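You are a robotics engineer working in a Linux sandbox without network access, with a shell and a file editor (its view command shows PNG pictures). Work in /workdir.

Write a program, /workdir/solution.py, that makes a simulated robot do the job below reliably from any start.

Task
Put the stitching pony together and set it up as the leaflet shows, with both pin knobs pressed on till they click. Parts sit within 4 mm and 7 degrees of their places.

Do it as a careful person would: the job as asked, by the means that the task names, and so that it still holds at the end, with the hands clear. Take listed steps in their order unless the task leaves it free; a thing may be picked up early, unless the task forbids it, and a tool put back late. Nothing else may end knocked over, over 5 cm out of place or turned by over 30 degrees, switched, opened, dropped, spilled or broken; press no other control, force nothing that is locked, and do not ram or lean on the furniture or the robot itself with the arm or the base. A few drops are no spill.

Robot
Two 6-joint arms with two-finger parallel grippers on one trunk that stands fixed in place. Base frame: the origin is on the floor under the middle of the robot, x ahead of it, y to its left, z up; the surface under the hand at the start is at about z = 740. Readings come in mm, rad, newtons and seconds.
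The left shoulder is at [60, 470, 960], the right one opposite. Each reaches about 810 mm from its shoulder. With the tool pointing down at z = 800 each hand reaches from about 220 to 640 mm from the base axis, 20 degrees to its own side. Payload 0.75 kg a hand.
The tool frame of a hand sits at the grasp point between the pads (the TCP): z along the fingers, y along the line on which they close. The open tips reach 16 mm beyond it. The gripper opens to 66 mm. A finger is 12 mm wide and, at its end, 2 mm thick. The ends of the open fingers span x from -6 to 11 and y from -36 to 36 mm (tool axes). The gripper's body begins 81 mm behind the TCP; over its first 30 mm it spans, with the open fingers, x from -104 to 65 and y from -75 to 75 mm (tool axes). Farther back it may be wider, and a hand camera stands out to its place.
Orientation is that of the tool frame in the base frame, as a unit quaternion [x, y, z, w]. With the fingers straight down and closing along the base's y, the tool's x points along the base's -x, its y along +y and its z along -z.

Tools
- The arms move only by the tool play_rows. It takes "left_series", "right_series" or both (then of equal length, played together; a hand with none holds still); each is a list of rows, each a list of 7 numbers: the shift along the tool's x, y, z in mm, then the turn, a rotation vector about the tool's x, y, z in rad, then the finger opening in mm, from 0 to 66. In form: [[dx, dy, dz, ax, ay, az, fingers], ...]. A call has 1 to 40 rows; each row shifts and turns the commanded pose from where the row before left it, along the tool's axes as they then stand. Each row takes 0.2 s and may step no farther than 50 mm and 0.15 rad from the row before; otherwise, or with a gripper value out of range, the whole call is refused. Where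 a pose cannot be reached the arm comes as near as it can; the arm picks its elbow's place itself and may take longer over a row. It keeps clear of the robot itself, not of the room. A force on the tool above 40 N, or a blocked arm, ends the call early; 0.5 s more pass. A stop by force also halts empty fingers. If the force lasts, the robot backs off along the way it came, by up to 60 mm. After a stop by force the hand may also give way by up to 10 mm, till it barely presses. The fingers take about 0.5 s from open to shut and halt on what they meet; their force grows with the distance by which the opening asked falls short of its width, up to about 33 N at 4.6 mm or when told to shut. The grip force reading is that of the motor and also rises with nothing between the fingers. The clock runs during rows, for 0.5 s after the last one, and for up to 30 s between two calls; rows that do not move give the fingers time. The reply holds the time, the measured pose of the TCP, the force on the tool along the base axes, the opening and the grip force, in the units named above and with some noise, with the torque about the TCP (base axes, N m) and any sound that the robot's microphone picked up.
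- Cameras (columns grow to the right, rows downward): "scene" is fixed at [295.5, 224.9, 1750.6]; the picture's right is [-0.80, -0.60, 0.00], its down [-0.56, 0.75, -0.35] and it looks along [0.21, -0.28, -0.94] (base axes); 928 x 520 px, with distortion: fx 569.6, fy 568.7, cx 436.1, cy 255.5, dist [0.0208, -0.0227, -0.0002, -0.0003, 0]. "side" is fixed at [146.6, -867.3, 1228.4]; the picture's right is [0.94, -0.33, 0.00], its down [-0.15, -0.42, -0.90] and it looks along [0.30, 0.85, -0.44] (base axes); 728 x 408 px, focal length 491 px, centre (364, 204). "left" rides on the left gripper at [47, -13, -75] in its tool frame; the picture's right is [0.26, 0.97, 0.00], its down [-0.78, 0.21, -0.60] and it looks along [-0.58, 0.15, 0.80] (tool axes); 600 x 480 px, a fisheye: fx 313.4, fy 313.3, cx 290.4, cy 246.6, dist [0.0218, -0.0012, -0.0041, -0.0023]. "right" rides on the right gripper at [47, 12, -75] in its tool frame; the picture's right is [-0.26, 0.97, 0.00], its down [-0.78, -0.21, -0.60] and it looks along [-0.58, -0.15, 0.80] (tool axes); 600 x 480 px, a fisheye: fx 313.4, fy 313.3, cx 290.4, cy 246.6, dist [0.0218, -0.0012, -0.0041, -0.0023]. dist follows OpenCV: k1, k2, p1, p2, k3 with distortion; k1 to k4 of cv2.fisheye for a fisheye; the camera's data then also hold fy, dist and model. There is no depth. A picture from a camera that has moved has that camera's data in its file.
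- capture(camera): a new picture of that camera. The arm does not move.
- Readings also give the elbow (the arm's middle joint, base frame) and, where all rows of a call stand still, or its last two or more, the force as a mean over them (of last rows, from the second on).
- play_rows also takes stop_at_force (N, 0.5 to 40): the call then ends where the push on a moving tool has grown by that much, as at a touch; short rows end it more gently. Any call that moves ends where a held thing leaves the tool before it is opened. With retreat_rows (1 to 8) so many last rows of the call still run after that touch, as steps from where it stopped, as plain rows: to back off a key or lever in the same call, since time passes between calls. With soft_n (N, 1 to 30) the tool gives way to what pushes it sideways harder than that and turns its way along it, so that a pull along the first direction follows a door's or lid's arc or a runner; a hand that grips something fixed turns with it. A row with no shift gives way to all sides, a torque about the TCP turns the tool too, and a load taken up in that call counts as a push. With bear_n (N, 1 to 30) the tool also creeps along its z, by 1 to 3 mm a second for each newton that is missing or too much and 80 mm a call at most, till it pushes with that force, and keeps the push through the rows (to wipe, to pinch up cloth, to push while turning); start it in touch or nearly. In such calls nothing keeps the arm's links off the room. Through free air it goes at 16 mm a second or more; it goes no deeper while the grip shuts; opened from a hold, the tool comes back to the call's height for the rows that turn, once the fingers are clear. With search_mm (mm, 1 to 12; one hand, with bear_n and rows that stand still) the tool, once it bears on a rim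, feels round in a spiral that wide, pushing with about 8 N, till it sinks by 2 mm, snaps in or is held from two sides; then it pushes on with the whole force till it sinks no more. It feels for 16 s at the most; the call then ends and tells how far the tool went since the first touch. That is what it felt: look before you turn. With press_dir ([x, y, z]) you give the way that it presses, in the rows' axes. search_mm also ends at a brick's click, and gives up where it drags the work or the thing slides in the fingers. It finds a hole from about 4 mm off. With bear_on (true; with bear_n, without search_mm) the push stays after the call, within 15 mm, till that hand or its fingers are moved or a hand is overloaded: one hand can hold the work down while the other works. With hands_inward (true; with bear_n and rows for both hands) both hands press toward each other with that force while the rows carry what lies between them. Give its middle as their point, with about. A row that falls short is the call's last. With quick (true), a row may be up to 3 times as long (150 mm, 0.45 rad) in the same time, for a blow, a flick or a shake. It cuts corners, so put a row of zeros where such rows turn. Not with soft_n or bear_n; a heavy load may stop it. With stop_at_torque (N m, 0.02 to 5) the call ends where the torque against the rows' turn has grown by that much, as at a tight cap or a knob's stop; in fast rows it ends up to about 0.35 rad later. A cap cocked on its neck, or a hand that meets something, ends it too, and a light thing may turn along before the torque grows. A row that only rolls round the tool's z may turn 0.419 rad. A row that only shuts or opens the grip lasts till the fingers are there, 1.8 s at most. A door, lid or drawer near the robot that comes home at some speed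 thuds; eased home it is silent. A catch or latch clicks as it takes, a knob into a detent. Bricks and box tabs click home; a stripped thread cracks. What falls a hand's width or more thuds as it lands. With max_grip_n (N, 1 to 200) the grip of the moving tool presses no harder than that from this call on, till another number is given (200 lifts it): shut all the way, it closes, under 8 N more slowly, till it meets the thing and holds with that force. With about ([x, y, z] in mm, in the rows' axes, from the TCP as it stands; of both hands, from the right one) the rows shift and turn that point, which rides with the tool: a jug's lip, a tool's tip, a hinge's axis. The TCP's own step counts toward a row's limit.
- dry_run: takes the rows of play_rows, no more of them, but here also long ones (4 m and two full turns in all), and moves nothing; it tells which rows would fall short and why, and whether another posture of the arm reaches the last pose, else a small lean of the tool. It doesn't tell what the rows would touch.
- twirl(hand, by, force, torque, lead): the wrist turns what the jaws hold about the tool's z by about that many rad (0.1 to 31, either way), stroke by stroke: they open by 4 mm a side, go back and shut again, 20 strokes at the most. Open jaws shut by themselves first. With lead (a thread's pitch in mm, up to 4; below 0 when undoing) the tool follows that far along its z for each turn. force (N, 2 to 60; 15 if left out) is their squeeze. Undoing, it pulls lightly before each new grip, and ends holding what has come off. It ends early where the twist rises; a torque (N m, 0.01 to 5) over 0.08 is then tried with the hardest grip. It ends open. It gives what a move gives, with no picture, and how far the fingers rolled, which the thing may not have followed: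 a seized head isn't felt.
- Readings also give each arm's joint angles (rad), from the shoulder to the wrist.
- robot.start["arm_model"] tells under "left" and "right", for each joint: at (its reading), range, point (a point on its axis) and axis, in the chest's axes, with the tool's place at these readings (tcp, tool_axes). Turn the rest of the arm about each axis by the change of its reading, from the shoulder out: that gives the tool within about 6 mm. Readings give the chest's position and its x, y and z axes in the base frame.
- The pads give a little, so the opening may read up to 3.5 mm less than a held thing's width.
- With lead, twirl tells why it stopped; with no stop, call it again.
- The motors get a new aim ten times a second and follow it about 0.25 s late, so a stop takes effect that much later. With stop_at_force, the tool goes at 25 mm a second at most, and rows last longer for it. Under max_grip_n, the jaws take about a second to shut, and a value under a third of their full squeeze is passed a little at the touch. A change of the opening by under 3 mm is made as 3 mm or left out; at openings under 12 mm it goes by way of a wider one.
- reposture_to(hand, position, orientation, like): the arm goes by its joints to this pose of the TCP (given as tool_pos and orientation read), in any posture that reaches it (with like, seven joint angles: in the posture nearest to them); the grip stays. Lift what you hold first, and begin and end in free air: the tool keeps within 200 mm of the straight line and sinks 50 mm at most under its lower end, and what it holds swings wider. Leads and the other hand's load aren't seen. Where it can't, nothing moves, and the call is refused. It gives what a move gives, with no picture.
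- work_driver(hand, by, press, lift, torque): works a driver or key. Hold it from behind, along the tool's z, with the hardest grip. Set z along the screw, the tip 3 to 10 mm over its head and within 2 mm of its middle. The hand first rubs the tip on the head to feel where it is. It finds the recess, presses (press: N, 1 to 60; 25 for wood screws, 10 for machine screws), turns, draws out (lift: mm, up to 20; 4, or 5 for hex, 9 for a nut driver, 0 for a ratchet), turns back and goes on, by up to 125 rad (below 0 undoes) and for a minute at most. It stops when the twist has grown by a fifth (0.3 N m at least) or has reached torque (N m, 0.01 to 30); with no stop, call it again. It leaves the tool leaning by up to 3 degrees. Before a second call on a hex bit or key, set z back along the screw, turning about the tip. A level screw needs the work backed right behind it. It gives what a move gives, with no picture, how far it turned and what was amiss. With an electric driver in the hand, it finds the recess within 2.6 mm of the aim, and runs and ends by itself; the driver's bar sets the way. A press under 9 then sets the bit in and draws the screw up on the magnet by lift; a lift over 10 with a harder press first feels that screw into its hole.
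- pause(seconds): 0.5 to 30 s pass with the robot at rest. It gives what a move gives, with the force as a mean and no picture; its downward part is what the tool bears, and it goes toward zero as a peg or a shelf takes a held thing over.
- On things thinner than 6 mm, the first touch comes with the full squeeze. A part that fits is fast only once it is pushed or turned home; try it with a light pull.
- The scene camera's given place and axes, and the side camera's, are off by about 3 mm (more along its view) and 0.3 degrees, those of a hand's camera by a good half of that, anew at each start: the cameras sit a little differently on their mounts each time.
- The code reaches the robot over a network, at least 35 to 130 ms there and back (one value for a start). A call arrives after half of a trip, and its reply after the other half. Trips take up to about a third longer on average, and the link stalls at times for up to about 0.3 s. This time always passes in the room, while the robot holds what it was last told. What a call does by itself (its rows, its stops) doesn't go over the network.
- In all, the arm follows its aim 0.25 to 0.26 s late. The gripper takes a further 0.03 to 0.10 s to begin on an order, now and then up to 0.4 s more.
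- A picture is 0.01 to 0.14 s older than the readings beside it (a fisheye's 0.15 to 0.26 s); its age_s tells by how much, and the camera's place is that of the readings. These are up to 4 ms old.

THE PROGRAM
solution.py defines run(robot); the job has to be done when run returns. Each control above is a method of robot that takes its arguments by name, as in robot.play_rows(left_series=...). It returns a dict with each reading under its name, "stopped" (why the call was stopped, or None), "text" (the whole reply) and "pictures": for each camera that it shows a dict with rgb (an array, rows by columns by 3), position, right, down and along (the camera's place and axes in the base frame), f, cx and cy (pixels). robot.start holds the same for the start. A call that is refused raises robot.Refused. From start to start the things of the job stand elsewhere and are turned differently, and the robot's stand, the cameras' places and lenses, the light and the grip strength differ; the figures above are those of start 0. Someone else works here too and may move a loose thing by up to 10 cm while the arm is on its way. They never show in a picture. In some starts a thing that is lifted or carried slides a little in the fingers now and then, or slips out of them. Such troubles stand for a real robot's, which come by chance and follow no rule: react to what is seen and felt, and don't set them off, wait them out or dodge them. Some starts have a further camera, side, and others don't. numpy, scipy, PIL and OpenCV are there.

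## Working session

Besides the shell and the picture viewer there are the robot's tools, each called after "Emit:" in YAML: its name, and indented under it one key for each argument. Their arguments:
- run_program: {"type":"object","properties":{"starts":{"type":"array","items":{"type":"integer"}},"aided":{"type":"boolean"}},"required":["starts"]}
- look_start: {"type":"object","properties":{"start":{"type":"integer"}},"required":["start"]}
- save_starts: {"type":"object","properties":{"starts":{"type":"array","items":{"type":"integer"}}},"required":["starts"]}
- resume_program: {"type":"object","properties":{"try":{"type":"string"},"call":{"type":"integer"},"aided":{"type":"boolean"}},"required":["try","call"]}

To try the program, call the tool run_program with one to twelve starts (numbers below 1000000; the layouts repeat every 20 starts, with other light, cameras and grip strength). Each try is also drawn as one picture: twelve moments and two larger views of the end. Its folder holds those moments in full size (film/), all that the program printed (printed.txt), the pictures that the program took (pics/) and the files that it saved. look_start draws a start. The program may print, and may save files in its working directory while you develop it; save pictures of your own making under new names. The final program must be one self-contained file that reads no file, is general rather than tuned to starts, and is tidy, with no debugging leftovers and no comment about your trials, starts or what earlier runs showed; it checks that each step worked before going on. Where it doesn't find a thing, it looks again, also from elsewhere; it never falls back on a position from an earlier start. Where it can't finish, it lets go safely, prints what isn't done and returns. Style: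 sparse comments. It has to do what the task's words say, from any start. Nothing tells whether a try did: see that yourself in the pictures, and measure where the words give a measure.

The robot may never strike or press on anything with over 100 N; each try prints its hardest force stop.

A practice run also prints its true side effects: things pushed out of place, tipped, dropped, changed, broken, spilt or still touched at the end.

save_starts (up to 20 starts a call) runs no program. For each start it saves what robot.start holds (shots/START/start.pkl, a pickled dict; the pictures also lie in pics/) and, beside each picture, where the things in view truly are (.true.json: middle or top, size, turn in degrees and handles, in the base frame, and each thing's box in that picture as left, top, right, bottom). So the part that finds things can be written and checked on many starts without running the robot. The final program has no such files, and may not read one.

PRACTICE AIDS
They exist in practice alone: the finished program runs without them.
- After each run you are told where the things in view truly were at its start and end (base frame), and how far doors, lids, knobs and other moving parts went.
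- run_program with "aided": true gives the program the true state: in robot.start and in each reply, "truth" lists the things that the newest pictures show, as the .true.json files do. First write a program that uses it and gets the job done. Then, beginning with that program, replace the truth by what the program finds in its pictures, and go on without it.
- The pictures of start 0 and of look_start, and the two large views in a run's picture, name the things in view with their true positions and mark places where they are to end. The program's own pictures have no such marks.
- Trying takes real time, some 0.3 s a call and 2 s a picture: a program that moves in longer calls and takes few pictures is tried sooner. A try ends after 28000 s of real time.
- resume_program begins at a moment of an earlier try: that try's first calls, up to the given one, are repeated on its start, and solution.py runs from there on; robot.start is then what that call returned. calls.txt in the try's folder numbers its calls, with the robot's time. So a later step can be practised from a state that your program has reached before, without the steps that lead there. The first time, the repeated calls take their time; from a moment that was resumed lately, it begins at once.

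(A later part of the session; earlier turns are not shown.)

```bash
cd /workdir; cat src/g_find.py src/h_arm.py
```

```text
# ---------------------------------------------------------------- finding things

FIELD_LO, FIELD_HI = np.array([215., -640.]), np.array([900., 680.])
CUBE_TURNS = Rotation.create_group('O').as_matrix()


def distinct(kind, Ts, count, gap, turn=np.inf):
    """The numbers of the first poses that differ from all before them."""
    middles, keep = Ts[:, :3, :3] @ kind.shape.middle + Ts[:, :3, 3], []
    for k in range(len(Ts)):
        near = [j for j in keep if norm(middles[j] - middles[k]) < gap]
        if all(turn < 4 and kind.apart(Ts[j], Ts[k])[1] > turn for j in near):
            keep.append(k)
            if len(keep) == count:
                break
    return keep


class Search:
    """Looks for one more thing of a kind in some shots."""

    def __init__(self, kind, shots, others, upright=1.):
        self.kind, self.shape, self.shots, self.others, self.upright = kind, kind.shape, shots, others, upright
        self.evidence = [Evidence(shot, kind, others) for shot in shots]
        self.corners = self.shape.hull[::1 + len(self.shape.hull) // 40]
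        self.count = int(np.clip(self.shape.area / 90, 130, 700))

    def score(self, Ts, count, evidence=None):
        evidence = evidence or self.evidence
        sunk = TABLE - (Ts[:, 2, :3] @ self.corners.T).min(1) - Ts[:, 2, 3]
        return sum(e.score(Ts, count) for e in evidence) - np.maximum(sunk - 1, 0) * self.shape.area * len(evidence) / 100

    def showing(self, T, count):
        """The evidence of those shots that show most of a thing at T."""
        marks = np.array([e.worth(T) for e in self.evidence])
        return [self.evidence[k] for k in np.argsort(-marks)[:count] if marks[k] > 0]

    def guesses(self, flat, near=None, reach=np.inf, count=10):
        shape, size = self.shape, self.shape.radius
        step = np.clip(size / 8, 4, 14)
        rests = self.kind.rests[:1] if self.kind.fixture else self.kind.rests
        levels = np.unique([np.round(apply(T, shape.centre)[2] / 8) * 8 for T in rests]) if flat else [15, 35, 60, 90]
        lo, hi = (FIELD_LO, FIELD_HI) if near is None else (near[:2] - reach, near[:2] + reach)
        spots = grid(np.arange(lo[0], hi[0], step), np.arange(lo[1], hi[1], step), TABLE + np.array(levels))
        votes = sum(e.votes(spots) for e in self.evidence)
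        cell = np.unique((spots[:, :2] // max(size, 25)), axis=0, return_inverse=True)[1].ravel()
        weight = np.maximum(votes - .2, 0) ** 3
        weight /= np.bincount(cell, weight)[cell] ** .6 + 1e-9
        if not weight.any():
            return np.zeros((0, 4, 4))
        n = 1500 if flat else 2500
        spots = spots[RNG.choice(len(spots), n, p=weight / weight.sum())]
        if flat:
            Ts = poses(0, spin(2, RNG.uniform(0, 2 * np.pi, n))) @ np.array(rests)[RNG.integers(len(rests), size=n)]
        else:
            Ts = poses(0, Rotation.from_quat(RNG.normal(size=(n, 4))).as_matrix())
        anchor = (shape.face[RNG.integers(len(shape.face), size=n)] + shape.centre) / 2
        shift = spots - (Ts[:, :3, :3] @ anchor[:, :, None])[..., 0] - Ts[:, :3, 3]
        Ts[:, :3, 3] += np.c_[shift[:, :2], np.full(n, TABLE)] if flat else shift
        Ts = Ts[np.argsort(-self.score(Ts, self.count // 3))[:500]]
        return Ts[distinct(self.kind, Ts, count, max(size * .7, 20), np.inf if flat else 1.)]

    def improve(self, Ts, flat, scale=1., evidence=None):
        shift, turn = np.array([1, 1, not flat]) * self.shape.radius / 5, np.array([not flat, not flat, 1.5]) * .25
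        return climb(lambda Us: self.score(Us, self.count, evidence), Ts,
                     lambda Us, s: shake(Us, self.shape.middle, shift, turn, s * scale), 8, 12)

    def lookalikes(self, T):
        """T, and T turned in the ways that leave its outline much the same."""
        size = self.shape.hi - self.shape.lo
        Ts = np.array([T] + [T @ self.kind.about_middle(R) for R in CUBE_TURNS
                             if (np.abs(R) @ size)[size.argmax()] > .55 * size.max()])
        Ts = Ts[distinct(self.kind, Ts, 24, 1e3, .5)]
        return Ts[Ts[:, 2, 2] > .9] if self.kind.fixture else Ts

    def settle(self, T, views=4):
        """The best fit among the poses that look like T, flat on the table or not."""
        evidence = self.showing(T, views)
        if not evidence:
            return None
        shots, middle = [e.shot for e in evidence], self.shape.middle
        Ts = self.lookalikes(T)
        flat = np.array([U for U in (resting(self.kind, U, 25, 25) for U in Ts) if U is not None])
        options = list(zip(*self.improve(flat, True, .4, evidence))) if len(flat) else []
        if self.kind.leans or not len(flat):
            options += [(U, mark * .97) for U, mark in zip(*self.improve(Ts, False, .4, evidence))]
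        options.sort(key=lambda option: -option[1])
        best = None
        for U, mark in options[:8]:
            if mark < options[0][1] - .3 * abs(options[0][1]):
                break
            for _ in range(2):
                rest = resting(self.kind, U)
                U = U if rest is None else rest
                shift, turn = 2 + self.shape.radius / 30, 1 + 150 / self.shape.radius
                cov = spread_of(U, shift, turn, middle) if rest is None else spread_of(
                    U, (shift, shift, .4), (.3, .3, turn), middle)
                fit = Fit(self.shape, U, cov, shots, self.others)
                U = fit.T
                if rest is not None or resting(self.kind, U) is None:
                    break
            fit.mark = (fit.hits + .5 * fit.inner_hits - .4 * fit.points) * (.93 if rest is None else 1)
            fit.mark *= self.upright if U[2, 2] > .99 else 1
            if best is None or fit.mark > best.mark:
                best = fit
        inner, inner_area, outer, outer_area = sum(e.fill(best.T) for e in evidence)
        best.contrast = inner / (inner_area + 1e-6) - outer / (outer_area + 1e-6)
        best.merit = best.share * min(best.contrast, 1) * min(best.points / 40, 1)
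        return best

    def find(self, near=None, reach=np.inf, anyhow=False):
        """The best fit among the likeliest places, or None."""
        options, best = [], None
        for flat in (True, False) if self.kind.leans or anyhow else (True,):
            Ts = self.guesses(flat, near, reach)
            if len(Ts):
                options += zip(*self.improve(Ts, flat))
        Ts = np.array([T for T, mark in sorted(options, key=lambda option: -option[1]) if mark > 0]).reshape(-1, 4, 4)
        for T in Ts[distinct(self.kind, Ts, 6, self.shape.radius * .5)]:
            fit = self.settle(T)
            if fit and .25 < fit.merit < .7:
                fit = max(fit, self.settle(fit.T) or fit, key=lambda f: f.merit)
            if fit and (best is None or fit.merit > best.merit):
                best = fit
            if best and best.merit > .7:
                break
        return best


def find_leaflets(shots, others):
    """Poses of the leaflets that stand behind the work, from the pale border of their paper."""
    t = np.linspace(.04, .96, 14)[:, None]
    low, high, half = np.array([0, 0, 3.]), np.array([147, 0, 263.]), EY * 210
    slope = unit(high - low)
    border = np.vstack([low + half * (2 * t - 1), high + half * (2 * t - 1), low + (high - low) * t + half,
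                        low + (high - low) * t - half])
    inward = np.repeat([slope, -slope, -EY, EY], len(t), 0)
    spots = np.float32([border + 4 * inward, border - 5 * inward])
    weight = np.repeat([2, .5, 1, 1], len(t))

    def score(Ts, evidence):
        marks = 0
        for e in evidence:
            X = np.float32(inv(e.shot.pose) @ Ts)
            inside, outside = e.at(spots[:, None] @ X[:, :3, :3].transpose(0, 2, 1) + X[:, None, :3, 3])
            marks = marks + (np.minimum(inside, .6) - outside) * (inside * outside != 0) @ weight
        return marks

    coarse, fine = ([Evidence(shot, LEAFLET, others, blur) for shot in shots] for blur in (2., .8))
    places = grid(np.arange(600, 940, 9), np.arange(-1000, 1000, 30), np.arange(-24, 25, 4) * DEG)
    Ts = poses(places * [1, 1, 0] + EZ * TABLE, spin(2, places[:, 2]))
    Ts = Ts[np.argsort(-score(Ts, coarse[:3]))[:800]]
    Ts, marks = climb(lambda Us: score(Us, fine), Ts[distinct(LEAFLET, Ts, 40, 40)],
                      lambda Us, s: shake(Us, low, np.array([8, 30, 0]), EZ * .05, s))
    found = []
    for k in distinct(LEAFLET, Ts, 3, 400):
        fit = Fit(LEAFLET.shape, Ts[k], spread_of(Ts[k], (3, 3, 1), (.2, .5, 1)), shots, others)
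        fit.mark = marks[k]
        found.append(fit)
    return found


def find_table_edge(shots):
    """The table's front edge, as x at y = 0 and its slope."""
    lines, y = grid(np.arange(150, 420, 2), np.arange(-6, 7) * .01, 0), np.arange(-450, 450, 15.)
    spots = np.stack(np.broadcast_arrays(lines[:, :1] + lines[:, 1:2] * y, y, TABLE), -1)
    marks = sum(np.nan_to_num(shot.bare(spots + a * EX) - shot.bare(spots - a * EX)) for shot in shots for a in (4, 12, 30))
    return lines[marks.sum(1).argmax(), :2]


class Scene(World):
    """The world with the things of the job in it, and the means to find them."""

    def __init__(self, shoulders):
        super().__init__(shoulders)
        self.base, self.rack, self.tray = (self.add(kind) for kind in (BASE, RACK, TRAY))
        self.parts = [self.add(kind) for kind in (BAR, JAW, JAW, SPACER, COVER, COVER, BLUE_REEL, GOLD_REEL, NEEDLE_CASE,
                                                  WAX, WEDGE, WASHER, KNOB, KNOB, PIN, PIN)]
        self.clutter, self.unsafe = np.zeros((0, 3)), np.zeros((0, 3))

    def revisit(self, shots):
        """Goes through earlier shots, each with the arms as they then stood."""
        now = {hand: (limb.joints.q, limb.width) for hand, limb in self.limbs.items()}
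        for shot in shots:
            self.recall(shot.readings)
            shot.refresh()
            yield shot
        self.recall(now)

    def seek(self, thing, shots, near=None, reach=np.inf, anyhow=False, enough=.42):
        """Searches for a thing, and keeps the better of what it finds and what it had."""
        search = Search(thing.kind, shots, self.bodies([thing]), 1. if thing.upset else 1.25)
        fits = [search.settle(thing.pose, 6)] if thing.found else []
        if not fits or not fits[0] or fits[0].merit < .78:
            fits.append(search.find(near, reach, anyhow))
        best = max((fit for fit in fits if fit), key=lambda fit: fit.merit, default=None)
        thing.merit, thing.found = best.merit if best else 0., False
        if thing.merit > enough:
            thing.put(best.T, None, 2., 60 / thing.shape.radius + 1)
        return thing.found

    def calibrate(self, shots):
        """Finds the base and the holders, and from them how the arms and cameras truly stand."""
        fixed, fixtures = [shot for shot in shots if shot.name not in HANDS], (self.base, self.rack, self.tray)
        self.edge = find_table_edge(fixed)
        if not any(self.seek(self.base, some, enough=.3) for some in [fixed, fixed] + [[shot] for shot in shots]):
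            return False
        for shot in self.revisit(shots):
            if shot.name in HANDS:
                self.fit_fingers(shot)
        for turn in range(5):
            self.base.put(self.base.T, None, 8, 2.5)
            for limb in self.limbs.values():
                limb.forget()
            fits = [self.measure(shot, self.base) for shot in self.revisit(shots)]
            order = [shots[k] for k in np.argsort([-fit.hits * fit.share ** 6 if fit else 0 for fit in fits])]
            shares = {hand: [] for hand in self.cameras}
            for shot in self.revisit(order):
                fits = [self.track(shot, thing, enough=.68 if turn == 1 else .6) for thing in fixtures if thing.found]
                shares[shot.name] += [fits[0].share] if fits[0] else []
            if turn and all(np.median(shares[hand] or 0) > .78 - .03 * turn for hand in HANDS):
                self.correct(self.base, None, self.base.pose, np.diag([1e2, 1e2, 0, 0, 0, 1e6]))
                return True
            self.edge = find_table_edge(list(self.revisit(shots)))
            for thing in fixtures:
                self.seek(thing, shots, enough=.3 if thing is self.base else .42)
        return False

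    def chart(self, shots):
        shots = list(self.revisit(shots))
        fixed = [shot for shot in shots if shot.name not in HANDS]
        if not any(thing.kind is LEAFLET for thing in self.things):
            for fit in find_leaflets(fixed + shots[len(fixed) + 2::3], self.bodies()):
                if fit.share > .35 and fit.mark > 35:
                    self.add(LEAFLET).put(fit.T)
        coloured = [thing for thing in self.parts if thing.kind is not PIN and not thing.seat]
        for turn in range(3):
            for thing in coloured + [self.rack, self.tray] * (turn == 1):
                if not thing.found or turn == 1 and (thing.kind.leans or thing.merit < .7):
                    self.seek(thing, shots, anyhow=turn == 2, enough=.42 if turn else .55)
        for pin, hole in zip(self.parts[-2:], TRAY_PINS):
            if self.tray.found and not pin.found:
                pin.put(hole, self.tray, .7, 1.5)
        self.map_clutter(shots)

    def map_clutter(self, shots):
        """Marks the spots of the table on which some other thing lies, and those not known to be bare."""
        spots = grid(np.arange(FIELD_LO[0], FIELD_HI[0], 6), np.arange(FIELD_LO[1], FIELD_HI[1], 6), TABLE + 4)
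        views, bare, flat = np.zeros((3, len(spots)))
        for shot in shots:
            hidden = np.zeros(shot.bins.shape, np.uint8)
            for shape, T in self.bodies() + shot.blockers:
                silhouette(shot, shot.pose, shape, T, hidden, 1)
            P = apply(inv(shot.pose), spots)
            uv, chance = shot.lens.project(P), shot.bare(spots)
            seen = np.isfinite(chance)
            seen[seen] = cv2.dilate(hidden, np.ones((5, 5), np.uint8))[tuple(uv[seen, ::-1].astype(int).T)] == 0
            weight = seen * (300 / np.maximum(norm(P), 250))
            views, bare, flat = views + weight, bare + weight * np.nan_to_num(chance), flat + weight * shot.chance(GREEN, uv)
        self.unsafe = spots[bare < .3 * views]
        spots = spots[(bare + flat < .25 * views) & (views > .2) & (self.inset(spots) > 8)]
        self.clutter = spots[KDTree(spots).query_ball_point(spots, 13, return_length=True) > 5]
# ---------------------------------------------------------------- moving the arms

class Trouble(Exception):
    """A step did not go as planned."""


def softness(q):
    """How far gravity draws each joint from its aim, and how far friction lets it trail."""
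    _, fore, tool = links(q)
    outward = np.stack([np.cos(q[..., 0]), np.sin(q[..., 0]), 0 * q[..., 0]], -1)
    elbow, arm, hand = ((v * outward).sum(-1) for v in (fore[..., :3, 3], fore[..., :3, 2], tool[..., :3, 2]))
    shoulder_load, elbow_load = .0012 * elbow + .195 * arm + .035 * hand, .195 * arm + .035 * hand
    roll_load = .2 * np.cross(tool[..., :3, 2], fore[..., :3, 2])[..., 2]
    pitch_load = .2 * (fore[..., :3, :3] @ spin(2, q[..., 3]) @ spin(1, q[..., 4]))[..., 2, 0] * -1
    none = 0 * elbow
    sag = np.stack([none, 48 * shoulder_load, 40 * elbow_load, 50 * roll_load, 27 * pitch_load + 1.5, none], -1)
    drag = np.stack([none + 2.2, 4 + 25 * np.abs(shoulder_load), 4 + 20 * np.abs(elbow_load), none + 3, none + 3.3, none + 2.8], -1)
    return sag / 1000, drag / 1000


class Arm:
    def __init__(self, rig, hand):
        self.rig, self.hand, self.limb = rig, hand, rig.scene.limbs[hand]
        self.sign = np.array([-1, 1, 1, -1, 1, -1]) if hand == 'left' else np.ones(6)
        self.opening, self.aim, self.held, self.hold, self.goal = OPEN, None, None, 0., None
        self.pushing, self.way, self.learnt = None, np.zeros(6), np.zeros((2, 6))

    @property
    def q(self):
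        return self.limb.joints.q

    @property
    def tool(self):
        return self.limb.tool.pose

    def read(self, reply):
        """The angle readings are coarse; the tool's position reading sharpens them."""
        q = np.delete(reply[self.hand + '_joint angles'], 2) * self.sign
        T = pose(reply[self.hand + '_tool_pos'] - self.limb.origin,
                 Rotation.from_quat(reply[self.hand + '_orientation']).as_matrix())
        weight = np.repeat([1 / .05, 1 / .0008], 3)
        A = tool_jacobian(q) * weight[:, None]
        q = q + np.linalg.solve(A.T @ A + np.eye(6) / .0006 ** 2, A.T @ (between(links(q)[2], T) * weight))
        self.limb.read(q, reply[self.hand + '_gripper_width'])
        self.force = np.array(reply[self.hand + '_contact_force'])

    def holds(self):
        return self.held and self.limb.width > self.hold * .6 - 1

    def lag(self, q, way):
        sag, drag = softness(q)
        return sag - way * drag + (1 - way) / 2 * self.learnt[0] + (1 + way) / 2 * self.learnt[1]

    def learn(self, moved, rate):
        miss = self.q - self.aim - self.lag(self.q, self.way)
        for row, side in zip(self.learnt, (self.way < -.9, self.way > .9)):
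            row[:] = np.clip(row + rate * miss * (moved & side), -.01, .01)

    def synchronise(self):
        """Makes the commanded pose a known one again."""
        self.aim, self.way = self.q - self.lag(self.q, 0.), np.zeros(6)
        T = links(self.aim)[2]
        try:
            self.rig.take(self.rig.robot.reposture_to(
                hand=self.hand, position=(T[:3, 3] + self.limb.origin).tolist(),
                orientation=Rotation.from_matrix(T[:3, :3]).as_quat().tolist(),
                like=np.insert(self.aim * self.sign, 2, 0).tolist()))
        except self.rig.robot.Refused:
            pass

    def play(self, aims, still=0, **options):
        """One row for each of the aims, or more where they lie far apart."""
        fine = [self.aim]
        for aim in aims:
            d = between(*links([fine[-1], aim])[2])
            fine += list(np.linspace(fine[-1], aim, int(max(norm(d[:3]) / 46, norm(d[3:]) / .14)) + 2)[1:])
        fine += fine[-1:] * still
        for first in range(0, len(fine) - 1, 40):
            Ts = links(fine[first:first + 41])[2]
            rows = [[*between(A, B).tolist(), float(self.opening)] for A, B in zip(Ts, Ts[1:])]
            reply = self.rig.take(self.rig.robot.play_rows(**{self.hand + '_series': rows}, **options))
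            self.aim, self.rig.stirred = fine[first:first + 41][-1], still < 2
            if reply['stopped'] or 'out of reach' in reply['text']:
                self.synchronise()
                raise Trouble(reply['stopped'] or 'the %s arm was held back' % self.hand)

    def grip(self, opening, **options):
        self.opening = opening
        self.play([], 2, **options)

    def follow(self, postures, still=0):
        """Passes through the postures, aiming beyond each by what gravity and friction will take."""
        ways = []
        for step in np.diff([self.q, *postures], axis=0):
            self.way = np.clip(self.way + step / .002, -1, 1)
            ways.append(self.way)
        self.play(postures - self.lag(np.array(postures), np.array(ways)), still)

    def travel(self, corners, pace=1., still=2):
        """Along straight lines in joint space, easing in and out."""
        corners = np.array([self.q, *corners])
        fine = np.vstack([np.linspace(a, b, 30, endpoint=False) for a, b in zip(corners, corners[1:])] + [corners[-1]])
        Ts = links(fine)[2]
        turn = np.arccos(np.clip(((Ts[1:, :3, :3] * Ts[:-1, :3, :3]).sum((1, 2)) - 1) / 2, -1, 1))
        effort = np.max([norm(np.diff(Ts[:, :3, 3], axis=0)) / 42, turn / .13, np.abs(np.diff(fine, axis=0)).max(1) / .2], 0)
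        way = np.r_[0, np.cumsum(effort + 1e-9)] / pace
        count = int(np.ceil(way[-1] + 1.6))
        speed = np.minimum(np.minimum(np.arange(1, count + 1), np.arange(count, 0, -1) - .4) / 1.8, 1)
        marks = np.cumsum(speed) / speed.sum() * way[-1]
        self.follow(np.array([np.interp(marks, way, column) for column in fine.T]).T, still)
        self.learn(np.abs(corners[-1] - corners[-2]) > .03, .3)
        note('travel', self.hand, 'miss', (self.q - corners[-1]) * 1000)

    def posture(self, T):
        """The joints for a tool pose, by way of what the pictures have told about the arm as it stands."""
        return self.limb.posture(T @ inv(self.limb.tool.T))

    def glide(self, T, stride=8., still=0):
        """Moves the tool along a straight line."""
        d = between(self.tool, T)
        count = int(max(norm(d[:3]), 150 * norm(d[3:])) / stride) + 1
        postures = np.array([self.posture(blend(self.tool, T, (k + 1) / count)) for k in range(count)])
        if slack(postures).min() < -.06 or np.abs(np.diff([self.q, *postures], axis=0)).max() > .5:
            raise Trouble('the %s arm does not reach' % self.hand)
        self.follow(postures, still)

    def press(self, T, point, force):
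        """Leans with a force on what a point of the tool touches when the tool is at T."""
        q, f = self.posture(T), T[:3, :3].T @ force
        torque = tool_jacobian(q).T @ np.r_[f, np.cross(point, f)]
        self.way = np.clip(torque / 500, -1, 1)
        self.play(np.linspace(self.aim, q - self.lag(q, self.way) + COMPLIANCE * torque, 4)[1:], 1)

    def feel(self, way):
        """Feels round for the hole on whose rim the held part bears."""
        ahead = between(*links([self.q, self.posture(shifted(self.tool, 5 * way))])[2])[:3]
        self.rig.take(self.rig.robot.play_rows(**{self.hand + '_series': [[0.] * 6 + [float(self.opening)]] * 4},
                                               bear_n=2, search_mm=4, press_dir=unit(ahead).tolist()))
        self.synchronise()
        if not self.holds():
            raise Trouble('the part has slipped out')

    def miss(self, T, point):
        """How far a point of the tool is from where it would be at T."""
        return apply(self.tool, point) - apply(T, point)

    def settle(self, T, point=TIP, within=.6, axis=None, tries=6):
        """Edges the tool to T until a point of it is there; along the axis, less care is needed."""
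        for k in range(tries + 1):
            miss = self.miss(T, point)
            if axis is not None:
                miss = miss - .6 * axis * (axis @ miss)
            note('  settle', k, self.miss(T, point), angle(inv(T) @ self.tool) / DEG, (self.q - self.posture(T)) * 1000)
            if k == tries or norm(miss) < within + .06 * k and angle(inv(T) @ self.tool) < 1.2 * DEG:
                return norm(miss)
            q = self.posture(T)
            gap = q - self.q
            move = np.abs(gap) > np.where(gap * self.way > 0, .0005, [.0008, .0008, .001, .004, .002, .008])
            self.way = np.where(move, np.sign(gap), self.way)
            self.play([np.where(move, q - self.lag(q, self.way), self.aim)])
            self.learn(move, .6)


class Rig:
    """The robot, with the estimate of the scene that its readings and pictures feed."""

    def __init__(self, robot):
        self.robot, start = robot, robot.start
        chest = np.round(start['chest position'])
        self.scene = Scene({hand: chest + start['arm_model'][hand]['point'][1] for hand in HANDS})
        self.arms = {hand: Arm(self, hand) for hand in HANDS}
        self.fixed_cameras = [name for name in start['pictures'] if name not in HANDS]
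        self.clicked, self.stirred = False, False
        self.take(start)

    def take(self, reply):
        for arm in self.arms.values():
            arm.read(reply)
        self.clicked |= bool(re.search('heard:.*(snap|click)', reply.get('text') or ''))
        return reply

    def shoot(self, name):
        if self.stirred:
            self.stirred = False
            self.take(self.robot.pause(seconds=.5))
        return Shot(self.scene, name, self.robot.capture(camera=name)['pictures'][name])

    def other(self, arm):
        return self.arms[HANDS[arm.hand == HANDS[0]]]
```

```bash
cd /workdir; cat src/i_plan.py src/j_route.py
```

```text
# ---------------------------------------------------------------- planning

HOP = 4.
BACK_OFF = 40.
NUDGE_OPENING = 8.


def inverses(Ts):
    R = Ts[..., :3, :3].swapaxes(-1, -2)
    return poses(-(R @ Ts[..., :3, 3:])[..., 0], R)


def gaps(a, Ts, b, T, limit):
    """The distance, up to a limit, of shape a at each of many poses from shape b at T."""
    X = inv(T) @ Ts
    pairs, near, out = ((a, b, X), (b, a, inverses(X))), True, np.full(len(X), float(limit))
    for one, other, Y in pairs:
        apart = np.abs(Y[:, :3, :3] @ one.middle + Y[:, :3, 3] - other.middle)
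        near = near & (apart < (np.abs(Y[:, :3, :3]) @ (one.hi - one.lo) + other.hi - other.lo) / 2 + limit).all(1)
    near = np.flatnonzero(near)
    for one, other, Y in pairs if len(near) else ():
        P = one.skin @ Y[near, :3, :3].transpose(0, 2, 1) + Y[near, None, :3, 3]
        i, j = np.nonzero(((P > other.lo - limit) & (P < other.hi + limit)).all(-1))
        np.minimum.at(out, near[i], other.distance(P[i, j]))
    return out


def heights(shape, Ts):
    return (Ts[..., 2, :3] @ shape.hull.T).min(-1) + Ts[..., 2, 3] - TABLE


def finger_poses(tools, opening):
    return [(FINGERS[side], tools @ poses(np.multiply.outer(opening, EY * side / 2), np.zeros(np.shape(opening) + (1, 1)) + np.eye(3)))
            for side in (1, -1)]


class Room:
    """What an arm and its load have to keep clear of."""

    def __init__(self, scene, without=(), extra=(), filled=()):
        self.extra = list(extra)
        self.bodies = scene.bodies(without) + self.extra + [(seat.kind.shape, seat.place()) for seat in filled]
        self.clutter = np.vstack([scene.clutter + EZ * z for z in (3, 14)])

    def gap(self, shape, Ts, limit, more=()):
        out = np.minimum(heights(shape, Ts), limit)
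        for body, T in self.bodies + list(more):
            out = np.minimum(out, gaps(shape, Ts, body, T, limit))
        for k in np.flatnonzero(heights(shape, Ts) < 18 + limit) if len(self.clutter) else ():
            near = self.clutter[norm(self.clutter - apply(Ts[k], shape.middle)) < shape.radius + limit]
            if len(near):
                out[k] = min(out[k], shape.distance(apply(inv(Ts[k]), near)).min())
        return out

    def arm_gap(self, limb, q, opening, limit):
        """Clearance at each posture; the fingers may come closer to things than the rest."""
        upper, fore, tools = (limb.shoulder.T @ T for T in links(q + limb.joints.zeros))
        fixed = [(PLATFORM, pose())]
        return np.min([self.gap(shape, Ts, limit, fixed) for shape, Ts in finger_poses(tools, opening)] + [
            self.gap(PALM, tools, limit + 3, fixed) - 3, self.gap(FORE_LINK, fore, limit + 10, fixed) - 10] + [
            gaps(UPPER_LINK, upper, shape, T, limit + 10) - 10 for shape, T in self.extra] + [trunk_gap(limb.origin, q)], 0)


class Grasps:
    """Ways to pinch a thing: tool poses in its frame, their widths and drawbacks, and the clearance that they need."""

    def __init__(self, T, width, cost, margin=-1.5):
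        self.T, self.width, self.cost, self.margin = np.array(T), np.array(width), np.array(cost), margin


@functools.cache
def all_grasps(kind, frail=False):
    """The sound grasps of a kind, or those by the very tips that just serve to fetch it from afar."""
    rows, spots = [], grid((-1, 3, 7), 0, (13, 16, 19)) if frail else grid(3, 0, (3, 12))
    for axis, width, middles in kind.pinches:
        for y, a, spot in itertools.product((axis, -axis), np.arange(48) * np.pi / 24, spots):
            z = rot(axis * a) @ np.roll(axis, 1)
            R = np.c_[np.cross(y, z), y, z]
            rows += [(pose(middle - R @ spot, R), width) for middle in middles]
    G, width, shape = np.array([row[0] for row in rows]), np.array([row[1] for row in rows]), kind.shape
    pad = grid((-1, 3, 7), (-1, 1), (-4, 2, 7, 11, 15))[None].repeat(len(G), 0)
    pad[:, :, 1] *= width[:, None] / 2 - (1.2 if frail else 2.2)
    pad = pad @ G[:, :3, :3].transpose(0, 2, 1) + G[:, None, :3, 3]
    cover = (shape.distance(pad.reshape(-1, 3)) < 0).reshape(len(G), -1).mean(1)
    keep = (cover > (.12 if frail else .3)) & (gaps(PALM, G, shape, pose(), 8) > 6)
    for back in (0, 15, 30):
        for finger_shape, Ts in finger_poses(G @ pose(-EZ * back), width + 3):
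            keep[keep] = gaps(finger_shape, Ts[keep], shape, pose(), 1) > 0
    lever = norm(G[:, :3, :3] @ [3, 0, 7] + G[:, :3, 3] - shape.centre)
    return Grasps(G[keep], width[keep], ((2.5 + 6 * frail) * (1 - cover) ** 2 + (lever / 70) ** 2)[keep], .5 if frail else 1.5)


def strain(q, least=.02):
    """The cost of postures near the limits, the stretched elbow and the straight wrist."""
    room = slack(q)
    cost = (np.maximum(.8 - q[..., 2], 0) * 3) ** 2 + (np.maximum(.55 - q[..., 4], 0) * 4) ** 2 + np.maximum(.2 - room, 0) * 4
    return np.where(room > least, cost, np.inf)


class Station:
    """A pose of a thing, with the cost there of each hand, symmetry and grasp."""

    def __init__(self, scene, kind, T, room, way=EZ * 30, spare=7., charge=0., seat=None, short=0., grasps=None):
        self.scene, self.kind, self.T, self.room, self.way, self.spare = scene, kind, T, room, way, spare
        self.charge, self.seat, self.short, self.grasps = charge, seat, short, grasps or all_grasps(kind)
        self.margin, self.least = self.grasps.margin, .005 + self.grasps.margin / 100
        self.opening = np.minimum(self.grasps.width + 2 * spare, OPEN)
        tools = (T @ kind.alike)[:, None] @ self.grasps.T
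        self.cost = np.full((2,) + tools.shape[:2], np.inf, np.float32)
        self.checked = np.zeros(self.cost.shape, bool)
        low = np.min([heights(shape, Ts) for shape, Ts in finger_poses(tools, self.opening)], 0)
        able = (low > self.margin) & (heights(PALM, tools) > self.margin + 3) & (tools[..., 2, 2] < .32 - self.least)
        for h, limb in enumerate(scene.limbs.values()):
            near = able & (norm(tools[..., :3, 3] - HAND_LENGTH * tools[..., :3, 2] - limb.origin) < 615)
            cost = np.max([strain(limb.posture(Ts), self.least) for Ts in self.stops(tools[near])[:3]], 0)
            self.cost[h][near] = cost + .25 * (1 + tools[near][:, 2, 2])

    def stops(self, tools):
        return [tools, tools @ pose(-EZ * BACK_OFF), pose(self.way) @ tools, pose(self.way / 2) @ tools]

    def twin(self, h, g):
        """The symmetry of the thing that suits a hand and grasp best."""
        return self.kind.alike[self.cost[h, :, g].argmin()]

    def held_as(self, grasp, width, hand):
        """This station for one grasp that a hand already has; None if it can't be served so."""
        own = Station(self.scene, self.kind, self.T, self.room, self.way, self.spare, self.charge, self.seat, self.short,
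                      Grasps([grasp], [width], [0.]))
        own.cost[1 - HANDS.index(hand)] = np.inf
        return own if own.best() else None

    def best(self):
        """The cheapest hand and grasp that is free of collisions, or None."""
        while np.isfinite(self.cost).any():
            h, _, g = np.unravel_index((self.cost + self.grasps.cost).argmin(), self.cost.shape)
            if not self.check(h, g, self.grasps.cost):
                return h, g
        return None

    def price(self):
        best = self.best()
        return self.cost[best[0], :, best[1]].min() + self.grasps.cost[best[1]] if best else np.inf

    def check(self, h, g, rest):
        """Tests for collisions the most promising untested entries, if this one is among them."""
        if self.checked[h, self.cost[h, :, g].argmin(), g]:
            return False
        total = np.where(self.checked[h], np.inf, self.cost[h] + rest)
        total[self.cost[h, :, g].argmin(), g] = -1
        best = np.argsort(total, axis=None)[:30]
        s, g = np.unravel_index(best[np.isfinite(total.ravel()[best])], total.shape)
        limb, gap = self.scene.limbs[HANDS[h]], np.full(len(s), 8.)
        for k, Ts in enumerate(self.stops(self.T @ self.kind.alike[s] @ self.grasps.T[g])):
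            i = np.flatnonzero(gap > self.margin)
            opening = (self.opening if k < 2 else self.grasps.width)[g[i]]
            if len(i):
                gap[i] = np.minimum(gap[i], self.room.arm_gap(limb, limb.posture(Ts[i]), opening, 8))
        self.cost[h, s, g] += np.where(gap > self.margin, (8 - gap) ** 2 / 14, np.inf)
        self.checked[h, s, g] = True
        return True


class Hop:
    """One hand takes a thing from one station to another."""

    def __init__(self, start, end, h, g, cost):
        self.start, self.end, self.hand, self.cost = start, end, HANDS[h], cost
        self.grasp, self.width, self.opening = start.twin(h, g) @ start.grasps.T[g], start.grasps.width[g], start.opening[g]


def chain(start, goals, relays=(), most=3, ceiling=np.inf, direct=True):
    """The cheapest series of hops from the start to one of the goals, set down at relays in between."""
    stations = [start, *goals, *relays]
    C = np.array([s.cost.min(1).ravel() for s in stations])
    own = np.tile(start.grasps.cost, 2).astype(np.float32) + HOP
    charge = np.float32([s.charge for s in stations])
    final = np.where([s in goals for s in stations], charge, np.inf).astype(np.float32)
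    for _ in range(400):
        U, V = [final], []
        for level in range(most):
            if level == most - 1 and not direct:
                U[-1][np.isfinite(final)] = np.inf
            V.append((C + U[-1][:, None]).min(0) + own)
            U.append(np.minimum(final, np.r_[np.inf, ((C + V[-1]).min(1) + charge)[1:]].astype(np.float32)))
        cost = (C[0] + V[-1]).min() + start.charge
        if not cost < ceiling:
            return None
        hops, s, sure = [], 0, True
        for level in reversed(range(most)):
            k = (C[s] + V[level]).argmin()
            t = (C[:, k] + U[level]).argmin()
            h, g = divmod(k, len(own) // 2)
            for i, rest in ((s, V[level]), (t, C[s] + own)):
                if stations[i].check(h, g, rest.reshape(2, -1)[h]):
                    C[i], sure = stations[i].cost.min(1).ravel(), False
            hops.append(Hop(stations[s], stations[t], h, g, cost))
            s = t
            if stations[t] in goals:
                break
        if sure:
            return hops
    return None


def free_places(scene, kind, room, rests):
    """Poses on free parts of the table in which a thing can be set down, each with a charge for its risks."""
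    cell = 4.
    free = np.uint8(scene.inset(grid(np.arange(0, 1000, cell), np.arange(-800, 800, cell), 0)) > 20).reshape(250, 400)
    for shape, T in room.bodies:
        cv2.fillConvexPoly(free, cv2.convexHull(np.int32(apply(T, shape.hull)[:, 1::-1] / cell + (200, 0))), 0)
    free[tuple(np.int32(scene.unsafe[:, :2] / cell + (0, 200)).T)] = 0
    space = cv2.distanceTransform(cv2.erode(free, np.ones((2, 2), np.uint8)), cv2.DIST_L2, 5) * cell
    wobble = np.array([min((.3 / tipping(kind.shape, T)) ** 2, 20) for T in rests])
    k = RNG.choice(len(rests), 5000, p=1 / (1 + wobble) / (1 / (1 + wobble)).sum())
    Ts = poses(RNG.uniform((250, -520, TABLE), (640, 520, TABLE), (len(k), 3)), spin(2, RNG.uniform(0, 7, len(k)))) @ rests[k]
    P = np.int32((kind.shape.skin[::3] @ Ts[:, :3, :3].transpose(0, 2, 1) + Ts[:, None, :3, 3])[..., :2] / cell) + (0, 200)
    clear = space[P[..., 0], P[..., 1]].min(1)
    fit = np.flatnonzero(clear > RNG.uniform(10, 35, len(k)))
    fit = fit[np.argsort(np.abs(Ts[fit, 1, 3]) / 500 + RNG.uniform(0, 1, len(fit)))]
    return Ts[fit], wobble[k[fit]] + 12 / clear[fit] + 20 / scene.inset(Ts[fit, :3, 3])


def relay_stations(scene, kind, room):
    Ts, charges = free_places(scene, kind, room, np.array([T for T in kind.rests if not kind.turned or abs(T[2, 2]) > .99]))
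    count = int(np.clip(4e5 / len(kind.alike) / len(all_grasps(kind).T), 40, 260))
    slots = [seat for seat in rack_seats(scene.rack) if seat.kind is kind and scene.rack.found]
    beside = [(shape, T) for shape, T in room.bodies if shape is not RACK.shape]
    slots = [seat for seat in slots if all(gaps(kind.shape, seat.place()[None], *body, 12)[0] > 10 for body in beside)]
    return [Station(scene, kind, T, room, charge=charge) for T, charge in zip(Ts[:count], charges)] + [
        seat_station(scene, seat, room, charge=3 + abs(seat.T[0, 3]) / 50) for seat in slots]


def seat_station(scene, seat, room, short=0., charge=0.):
    return Station(scene, seat.kind, seat.place(short), room, seat.outward * (seat.travel + 10 - short), 3., charge, seat, short)


def tipping(shape, T):
    """The tilt at which a thing at rest falls over."""
    foot, centre = apply(T, shape.hull), apply(T, shape.centre)
    foot = cv2.convexHull(np.float32(foot[foot[:, 2] < foot[:, 2].min() + .05, :2]))
    return max(np.arctan2(cv2.pointPolygonTest(foot, (float(centre[0]), float(centre[1])), True), centre[2]), .01)
# ---------------------------------------------------------------- ways, viewpoints and touches

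def route(room, limb, a, b, opening, load=None, margin=24.):
    """The corners of a clear way from posture a to posture b, with a load (shape, pose in the tool) or none."""
    def clearance(Q):
        gap = room.arm_gap(limb, Q, opening, margin)
        return gap if load is None else np.minimum(gap, room.gap(load[0], limb.tool_at(Q) @ load[1], margin, [(PLATFORM, pose())]))

    def marks(Q):
        return (limb.tool_at(Q)[:, :3] @ np.array([[0, 0, 1e2, -1e2], [1e2, -1e2, 0, 0], [0, 0, 0, 0], [1, 1, 1, 1]])).reshape(len(Q), -1) / 2

    def clear(u, v):
        Q = np.linspace(u, v, int(norm(np.diff(marks(np.linspace(u, v, 9)), axis=0)).sum() / 14) + 3)[1:-1]
        need = np.minimum((spare + .2 * norm(marks(Q)[:, None] - marks(ends))).min(1), margin)
        return all((clearance(Q[k::3]) >= need[k::3] - 1e-6).all() for k in range(min(3, len(Q))))

    ends = np.array([a, b])
    spare = clearance(ends) - 2
    if clear(a, b):
        return [b]
    raised = []
    for T in limb.tool_at(ends):
        inward = unit((limb.origin - T[:3, 3]) * [1, 1, 0])
        raised += [limb.posture(shifted(T, EZ * up + inward * pull - T[:3, 2] * back)) for up, pull, back in (
            (0, 0, 45), (50, 0, 0), (30, 0, 80), (120, 0, 0), (110, 80, 0), (200, 60, 0), (230, 160, 0))]
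    raised = np.array(raised + [PARK[limb.hand]])
    pairs = raised[RNG.integers(len(raised), size=(2, 40))]
    mixed = pairs[0] + (pairs[1] - pairs[0]) * RNG.uniform(size=(40, 6)) + RNG.normal(size=(40, 6)) * .1
    nodes = np.vstack([raised, mixed])
    nodes = nodes[slack(nodes) > 0]
    nodes = np.vstack([ends, nodes[clearance(nodes) >= np.minimum(spare.min() + 8, margin) - 1e-6]])
    length, tested = norm((nodes[:, None] - nodes) * [3, 3, 2, 1, 1, .7]) + .25, set()
    for _ in range(120):
        before = dijkstra(length, indices=0, return_predecessors=True)[1]
        if before[1] < 0:
            break
        path = [1]
        while path[0]:
            path.insert(0, before[path[0]])
        for i, j in zip(path, path[1:]):
            if (i, j) not in tested and not clear(nodes[i], nodes[j]):
                length[i, j] = length[j, i] = 0
                break
            tested.add((i, j))
        else:
            return list(nodes[path[1:]])
    return None


def vantages(room, limb, watched, blockers, across=None, near=None, far=1.):
    """Postures, best first, from which a hand's camera sees the watched points, if it can at right angles to across."""
    target = watched.mean(0)
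    spots = grid(np.array([170, 230, 310]) * far, np.arange(24) * np.pi / 12, np.array([12, 25, 40, 60]) * DEG)
    ways = (spin(2, spots[:, 1]) @ spin(1, -spots[:, 2]))[:, :, 0]
    eyes = target + ways * spots[:, :1]
    Q = limb.posture(limb.gazes(target, eyes, np.arange(12) * np.pi / 6))
    cost = .5 * strain(Q) + .15 * norm(Q - (limb.joints.q if near is None else near)) + (spots[:, :1] / 250) ** 2
    cost += 0 if across is None else 4 * (ways @ across)[:, None] ** 2
    for k in np.flatnonzero(np.isfinite(cost).any(1)):
        cost[k] += 6 * (cast(blockers, eyes[k], unit(watched - eyes[k]))[0] < norm(watched - eyes[k])).mean()
    order = np.argsort(cost, axis=None)[:np.isfinite(cost).sum()]
    for first in range(0, len(order), 40):
        some = Q.reshape(-1, 6)[order[first:first + 40]]
        yield from some[room.arm_gap(limb, some, OPEN, 30) > 28]


def efforts(room, limb, Ts, shifts, opening, cost, count):
    """Adds to the cost of tool poses that of moving through the shifts; only so many of the best are kept."""
    Q = np.array([limb.posture(poses(Ts[:, :3, 3] + shift, Ts[:, :3, :3])) for shift in shifts])
    cost = cost + strain(Q, -.005).max(0) + 2 * norm(Q[0] - Q[-1])
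    best = np.argsort(cost)[:min(np.isfinite(cost).sum(), count)]
    gap = np.zeros(len(Ts))
    if len(best):
        gap[best] = np.min([room.arm_gap(limb, q[best], opening, 8) for q in Q], 0)
    return np.where(gap > 1, cost + (8 - gap) ** 2 / 14, np.inf)


def hand_gap(thing, Ts, opening):
    return np.min([gaps(shape, Us, thing.shape, thing.pose, 8) for shape, Us in finger_poses(Ts, opening) + [(PALM, Ts)]], 0)


def random_turns(count):
    return Rotation.from_quat(RNG.normal(size=(count, 4))).as_matrix()


def touches(thing, room, limb, spot, way, opening, travel):
    """The best tool pose, and its cost, in which the fingertips press on a spot of a thing and can follow it."""
    R = random_turns(12000)
    R = R[(R[:, :, 2] @ way > .15) & (R[:, 2, 2] < .1)][:2500]
    if opening:
        y = unit(np.cross(way, np.cross(R[:, :, 1], way)))
        x = unit(np.cross(y, R[:, :, 2]))
        R = np.stack([x, y, np.cross(x, y)], -1)
    for aside, a, b in itertools.product((np.eye(3) - np.outer(way, way)) * 2.8, (1, -1), (1, -1)):
        R = R[thing.shape.distance(apply(inv(thing.pose), spot + a * aside + b * R[:, :, 1] * opening / 2 + 3 * way)) < 0]
    if not len(R):
        return None, np.inf
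    Ts = poses(spot - (R @ tip_corner(way @ R)[:, :, None])[..., 0], R)
    cost = efforts(room, limb, Ts, np.outer([-16, 0, travel], way), opening, 1.5 * (1 - R[:, :, 2] @ way) ** 2, 150)
    able = np.flatnonzero(np.isfinite(cost))
    gap = hand_gap(thing, pose(-5 * way) @ Ts[able], opening)
    cost[able] += np.where(gap > 1.7, np.maximum(4 - gap, 0) ** 2 / 2, np.inf)
    return Ts[cost.argmin()], cost.min()


def tip_corner(way):
    """The point of the fingertips that leads in a direction given in the tool's axes."""
    return TIP + EX * 5.15 * np.clip(10 * way[..., :1], -1, 1)


def nudges(thing, room, limb, count=4000):
    """Ways to move a thing over the table with the fingers at its side: tool poses, shifts, costs, and its end poses."""
    shape, T = thing.shape, thing.pose
    spots, ways = apply(T, shape.face), -shape.face_normal @ T[:3, :3].T * [1, 1, 0]
    spots[:, 2] = np.maximum(spots[:, 2] - 8, TABLE + 4)
    fit = norm(ways) > .8
    for aside in (-6, 6):
        fit &= shape.distance(apply(inv(T), spots + 5 * ways + aside * np.cross(EZ, ways) + EZ * 6)) < 0
    k = RNG.choice(np.flatnonzero(fit), count) if fit.any() else np.zeros(0, int)
    spots, noise = spots[k], RNG.normal(size=(3, len(k), 3))
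    ways = unit(ways[k] + noise[0] * [.25, .25, 0])
    z = unit(noise[1] * .4 + unit(thing.middle - limb.origin) - EZ)
    y = unit(np.cross(z, ways * RNG.choice([1, -1], (len(k), 1))) + noise[2] * .2)
    x = unit(np.cross(y, z))
    R = np.stack([x, np.cross(z, x), z], -1)
    Ts = poses(spots - R @ TIP, R)
    fit = np.flatnonzero((z[:, 2] < -.4) & (slack(limb.posture(poses(Ts[:, :3, 3] - 12 * ways, R))) > 0))[:900]
    Ts, spots, ways = Ts[fit], spots[fit], ways[fit]
    shifts = ways * RNG.uniform(20, 75, (len(fit), 1))
    hook, close = np.zeros(len(Ts)), np.arange(len(Ts))
    for _ in range(7):
        close = close[hand_gap(thing, Ts[close], NUDGE_OPENING) < 0]
        Ts[close, :3, 3] -= 4 * ways[close]
        hook[close] += 4
    cost = np.where(hook < 26, (hook / 18) ** 2, np.inf)
    ends, middle = np.tile(T, (len(Ts), 1, 1)), apply(T, shape.centre)
    lever, gyration = spots - middle, np.mean(norm((apply(T, shape.face) - middle)[:, :2])) ** 2
    for _ in range(5):
        turn = spin(2, np.cross(lever, shifts)[:, 2] / 5 / (gyration + norm(lever[:, :2]) ** 2))
        ends = poses(spots + shifts / 5 - (turn @ spots[:, :, None])[..., 0], turn) @ ends
        spots, lever = spots + shifts / 5, (turn @ lever[:, :, None])[..., 0]
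        able = np.flatnonzero(np.isfinite(cost))
        cost[able[~keeps_clear(thing, room, ends[able])]] = np.inf
    cost = efforts(room, limb, Ts, [-7 * ways, 0, shifts / 2, shifts], NUDGE_OPENING, cost, 400)
    return [a[np.isfinite(cost)] for a in (Ts, shifts, cost, ends)]


def keeps_clear(thing, room, Ts):
    """Whether a thing, moved over the table to each of the poses, is clear of the others or no nearer to them than now."""
    gap = room.gap(thing.shape, pose(EZ * 6) @ np.r_[thing.pose[None], Ts], 5)
    return gap[1:] > gap[0] - 1
```

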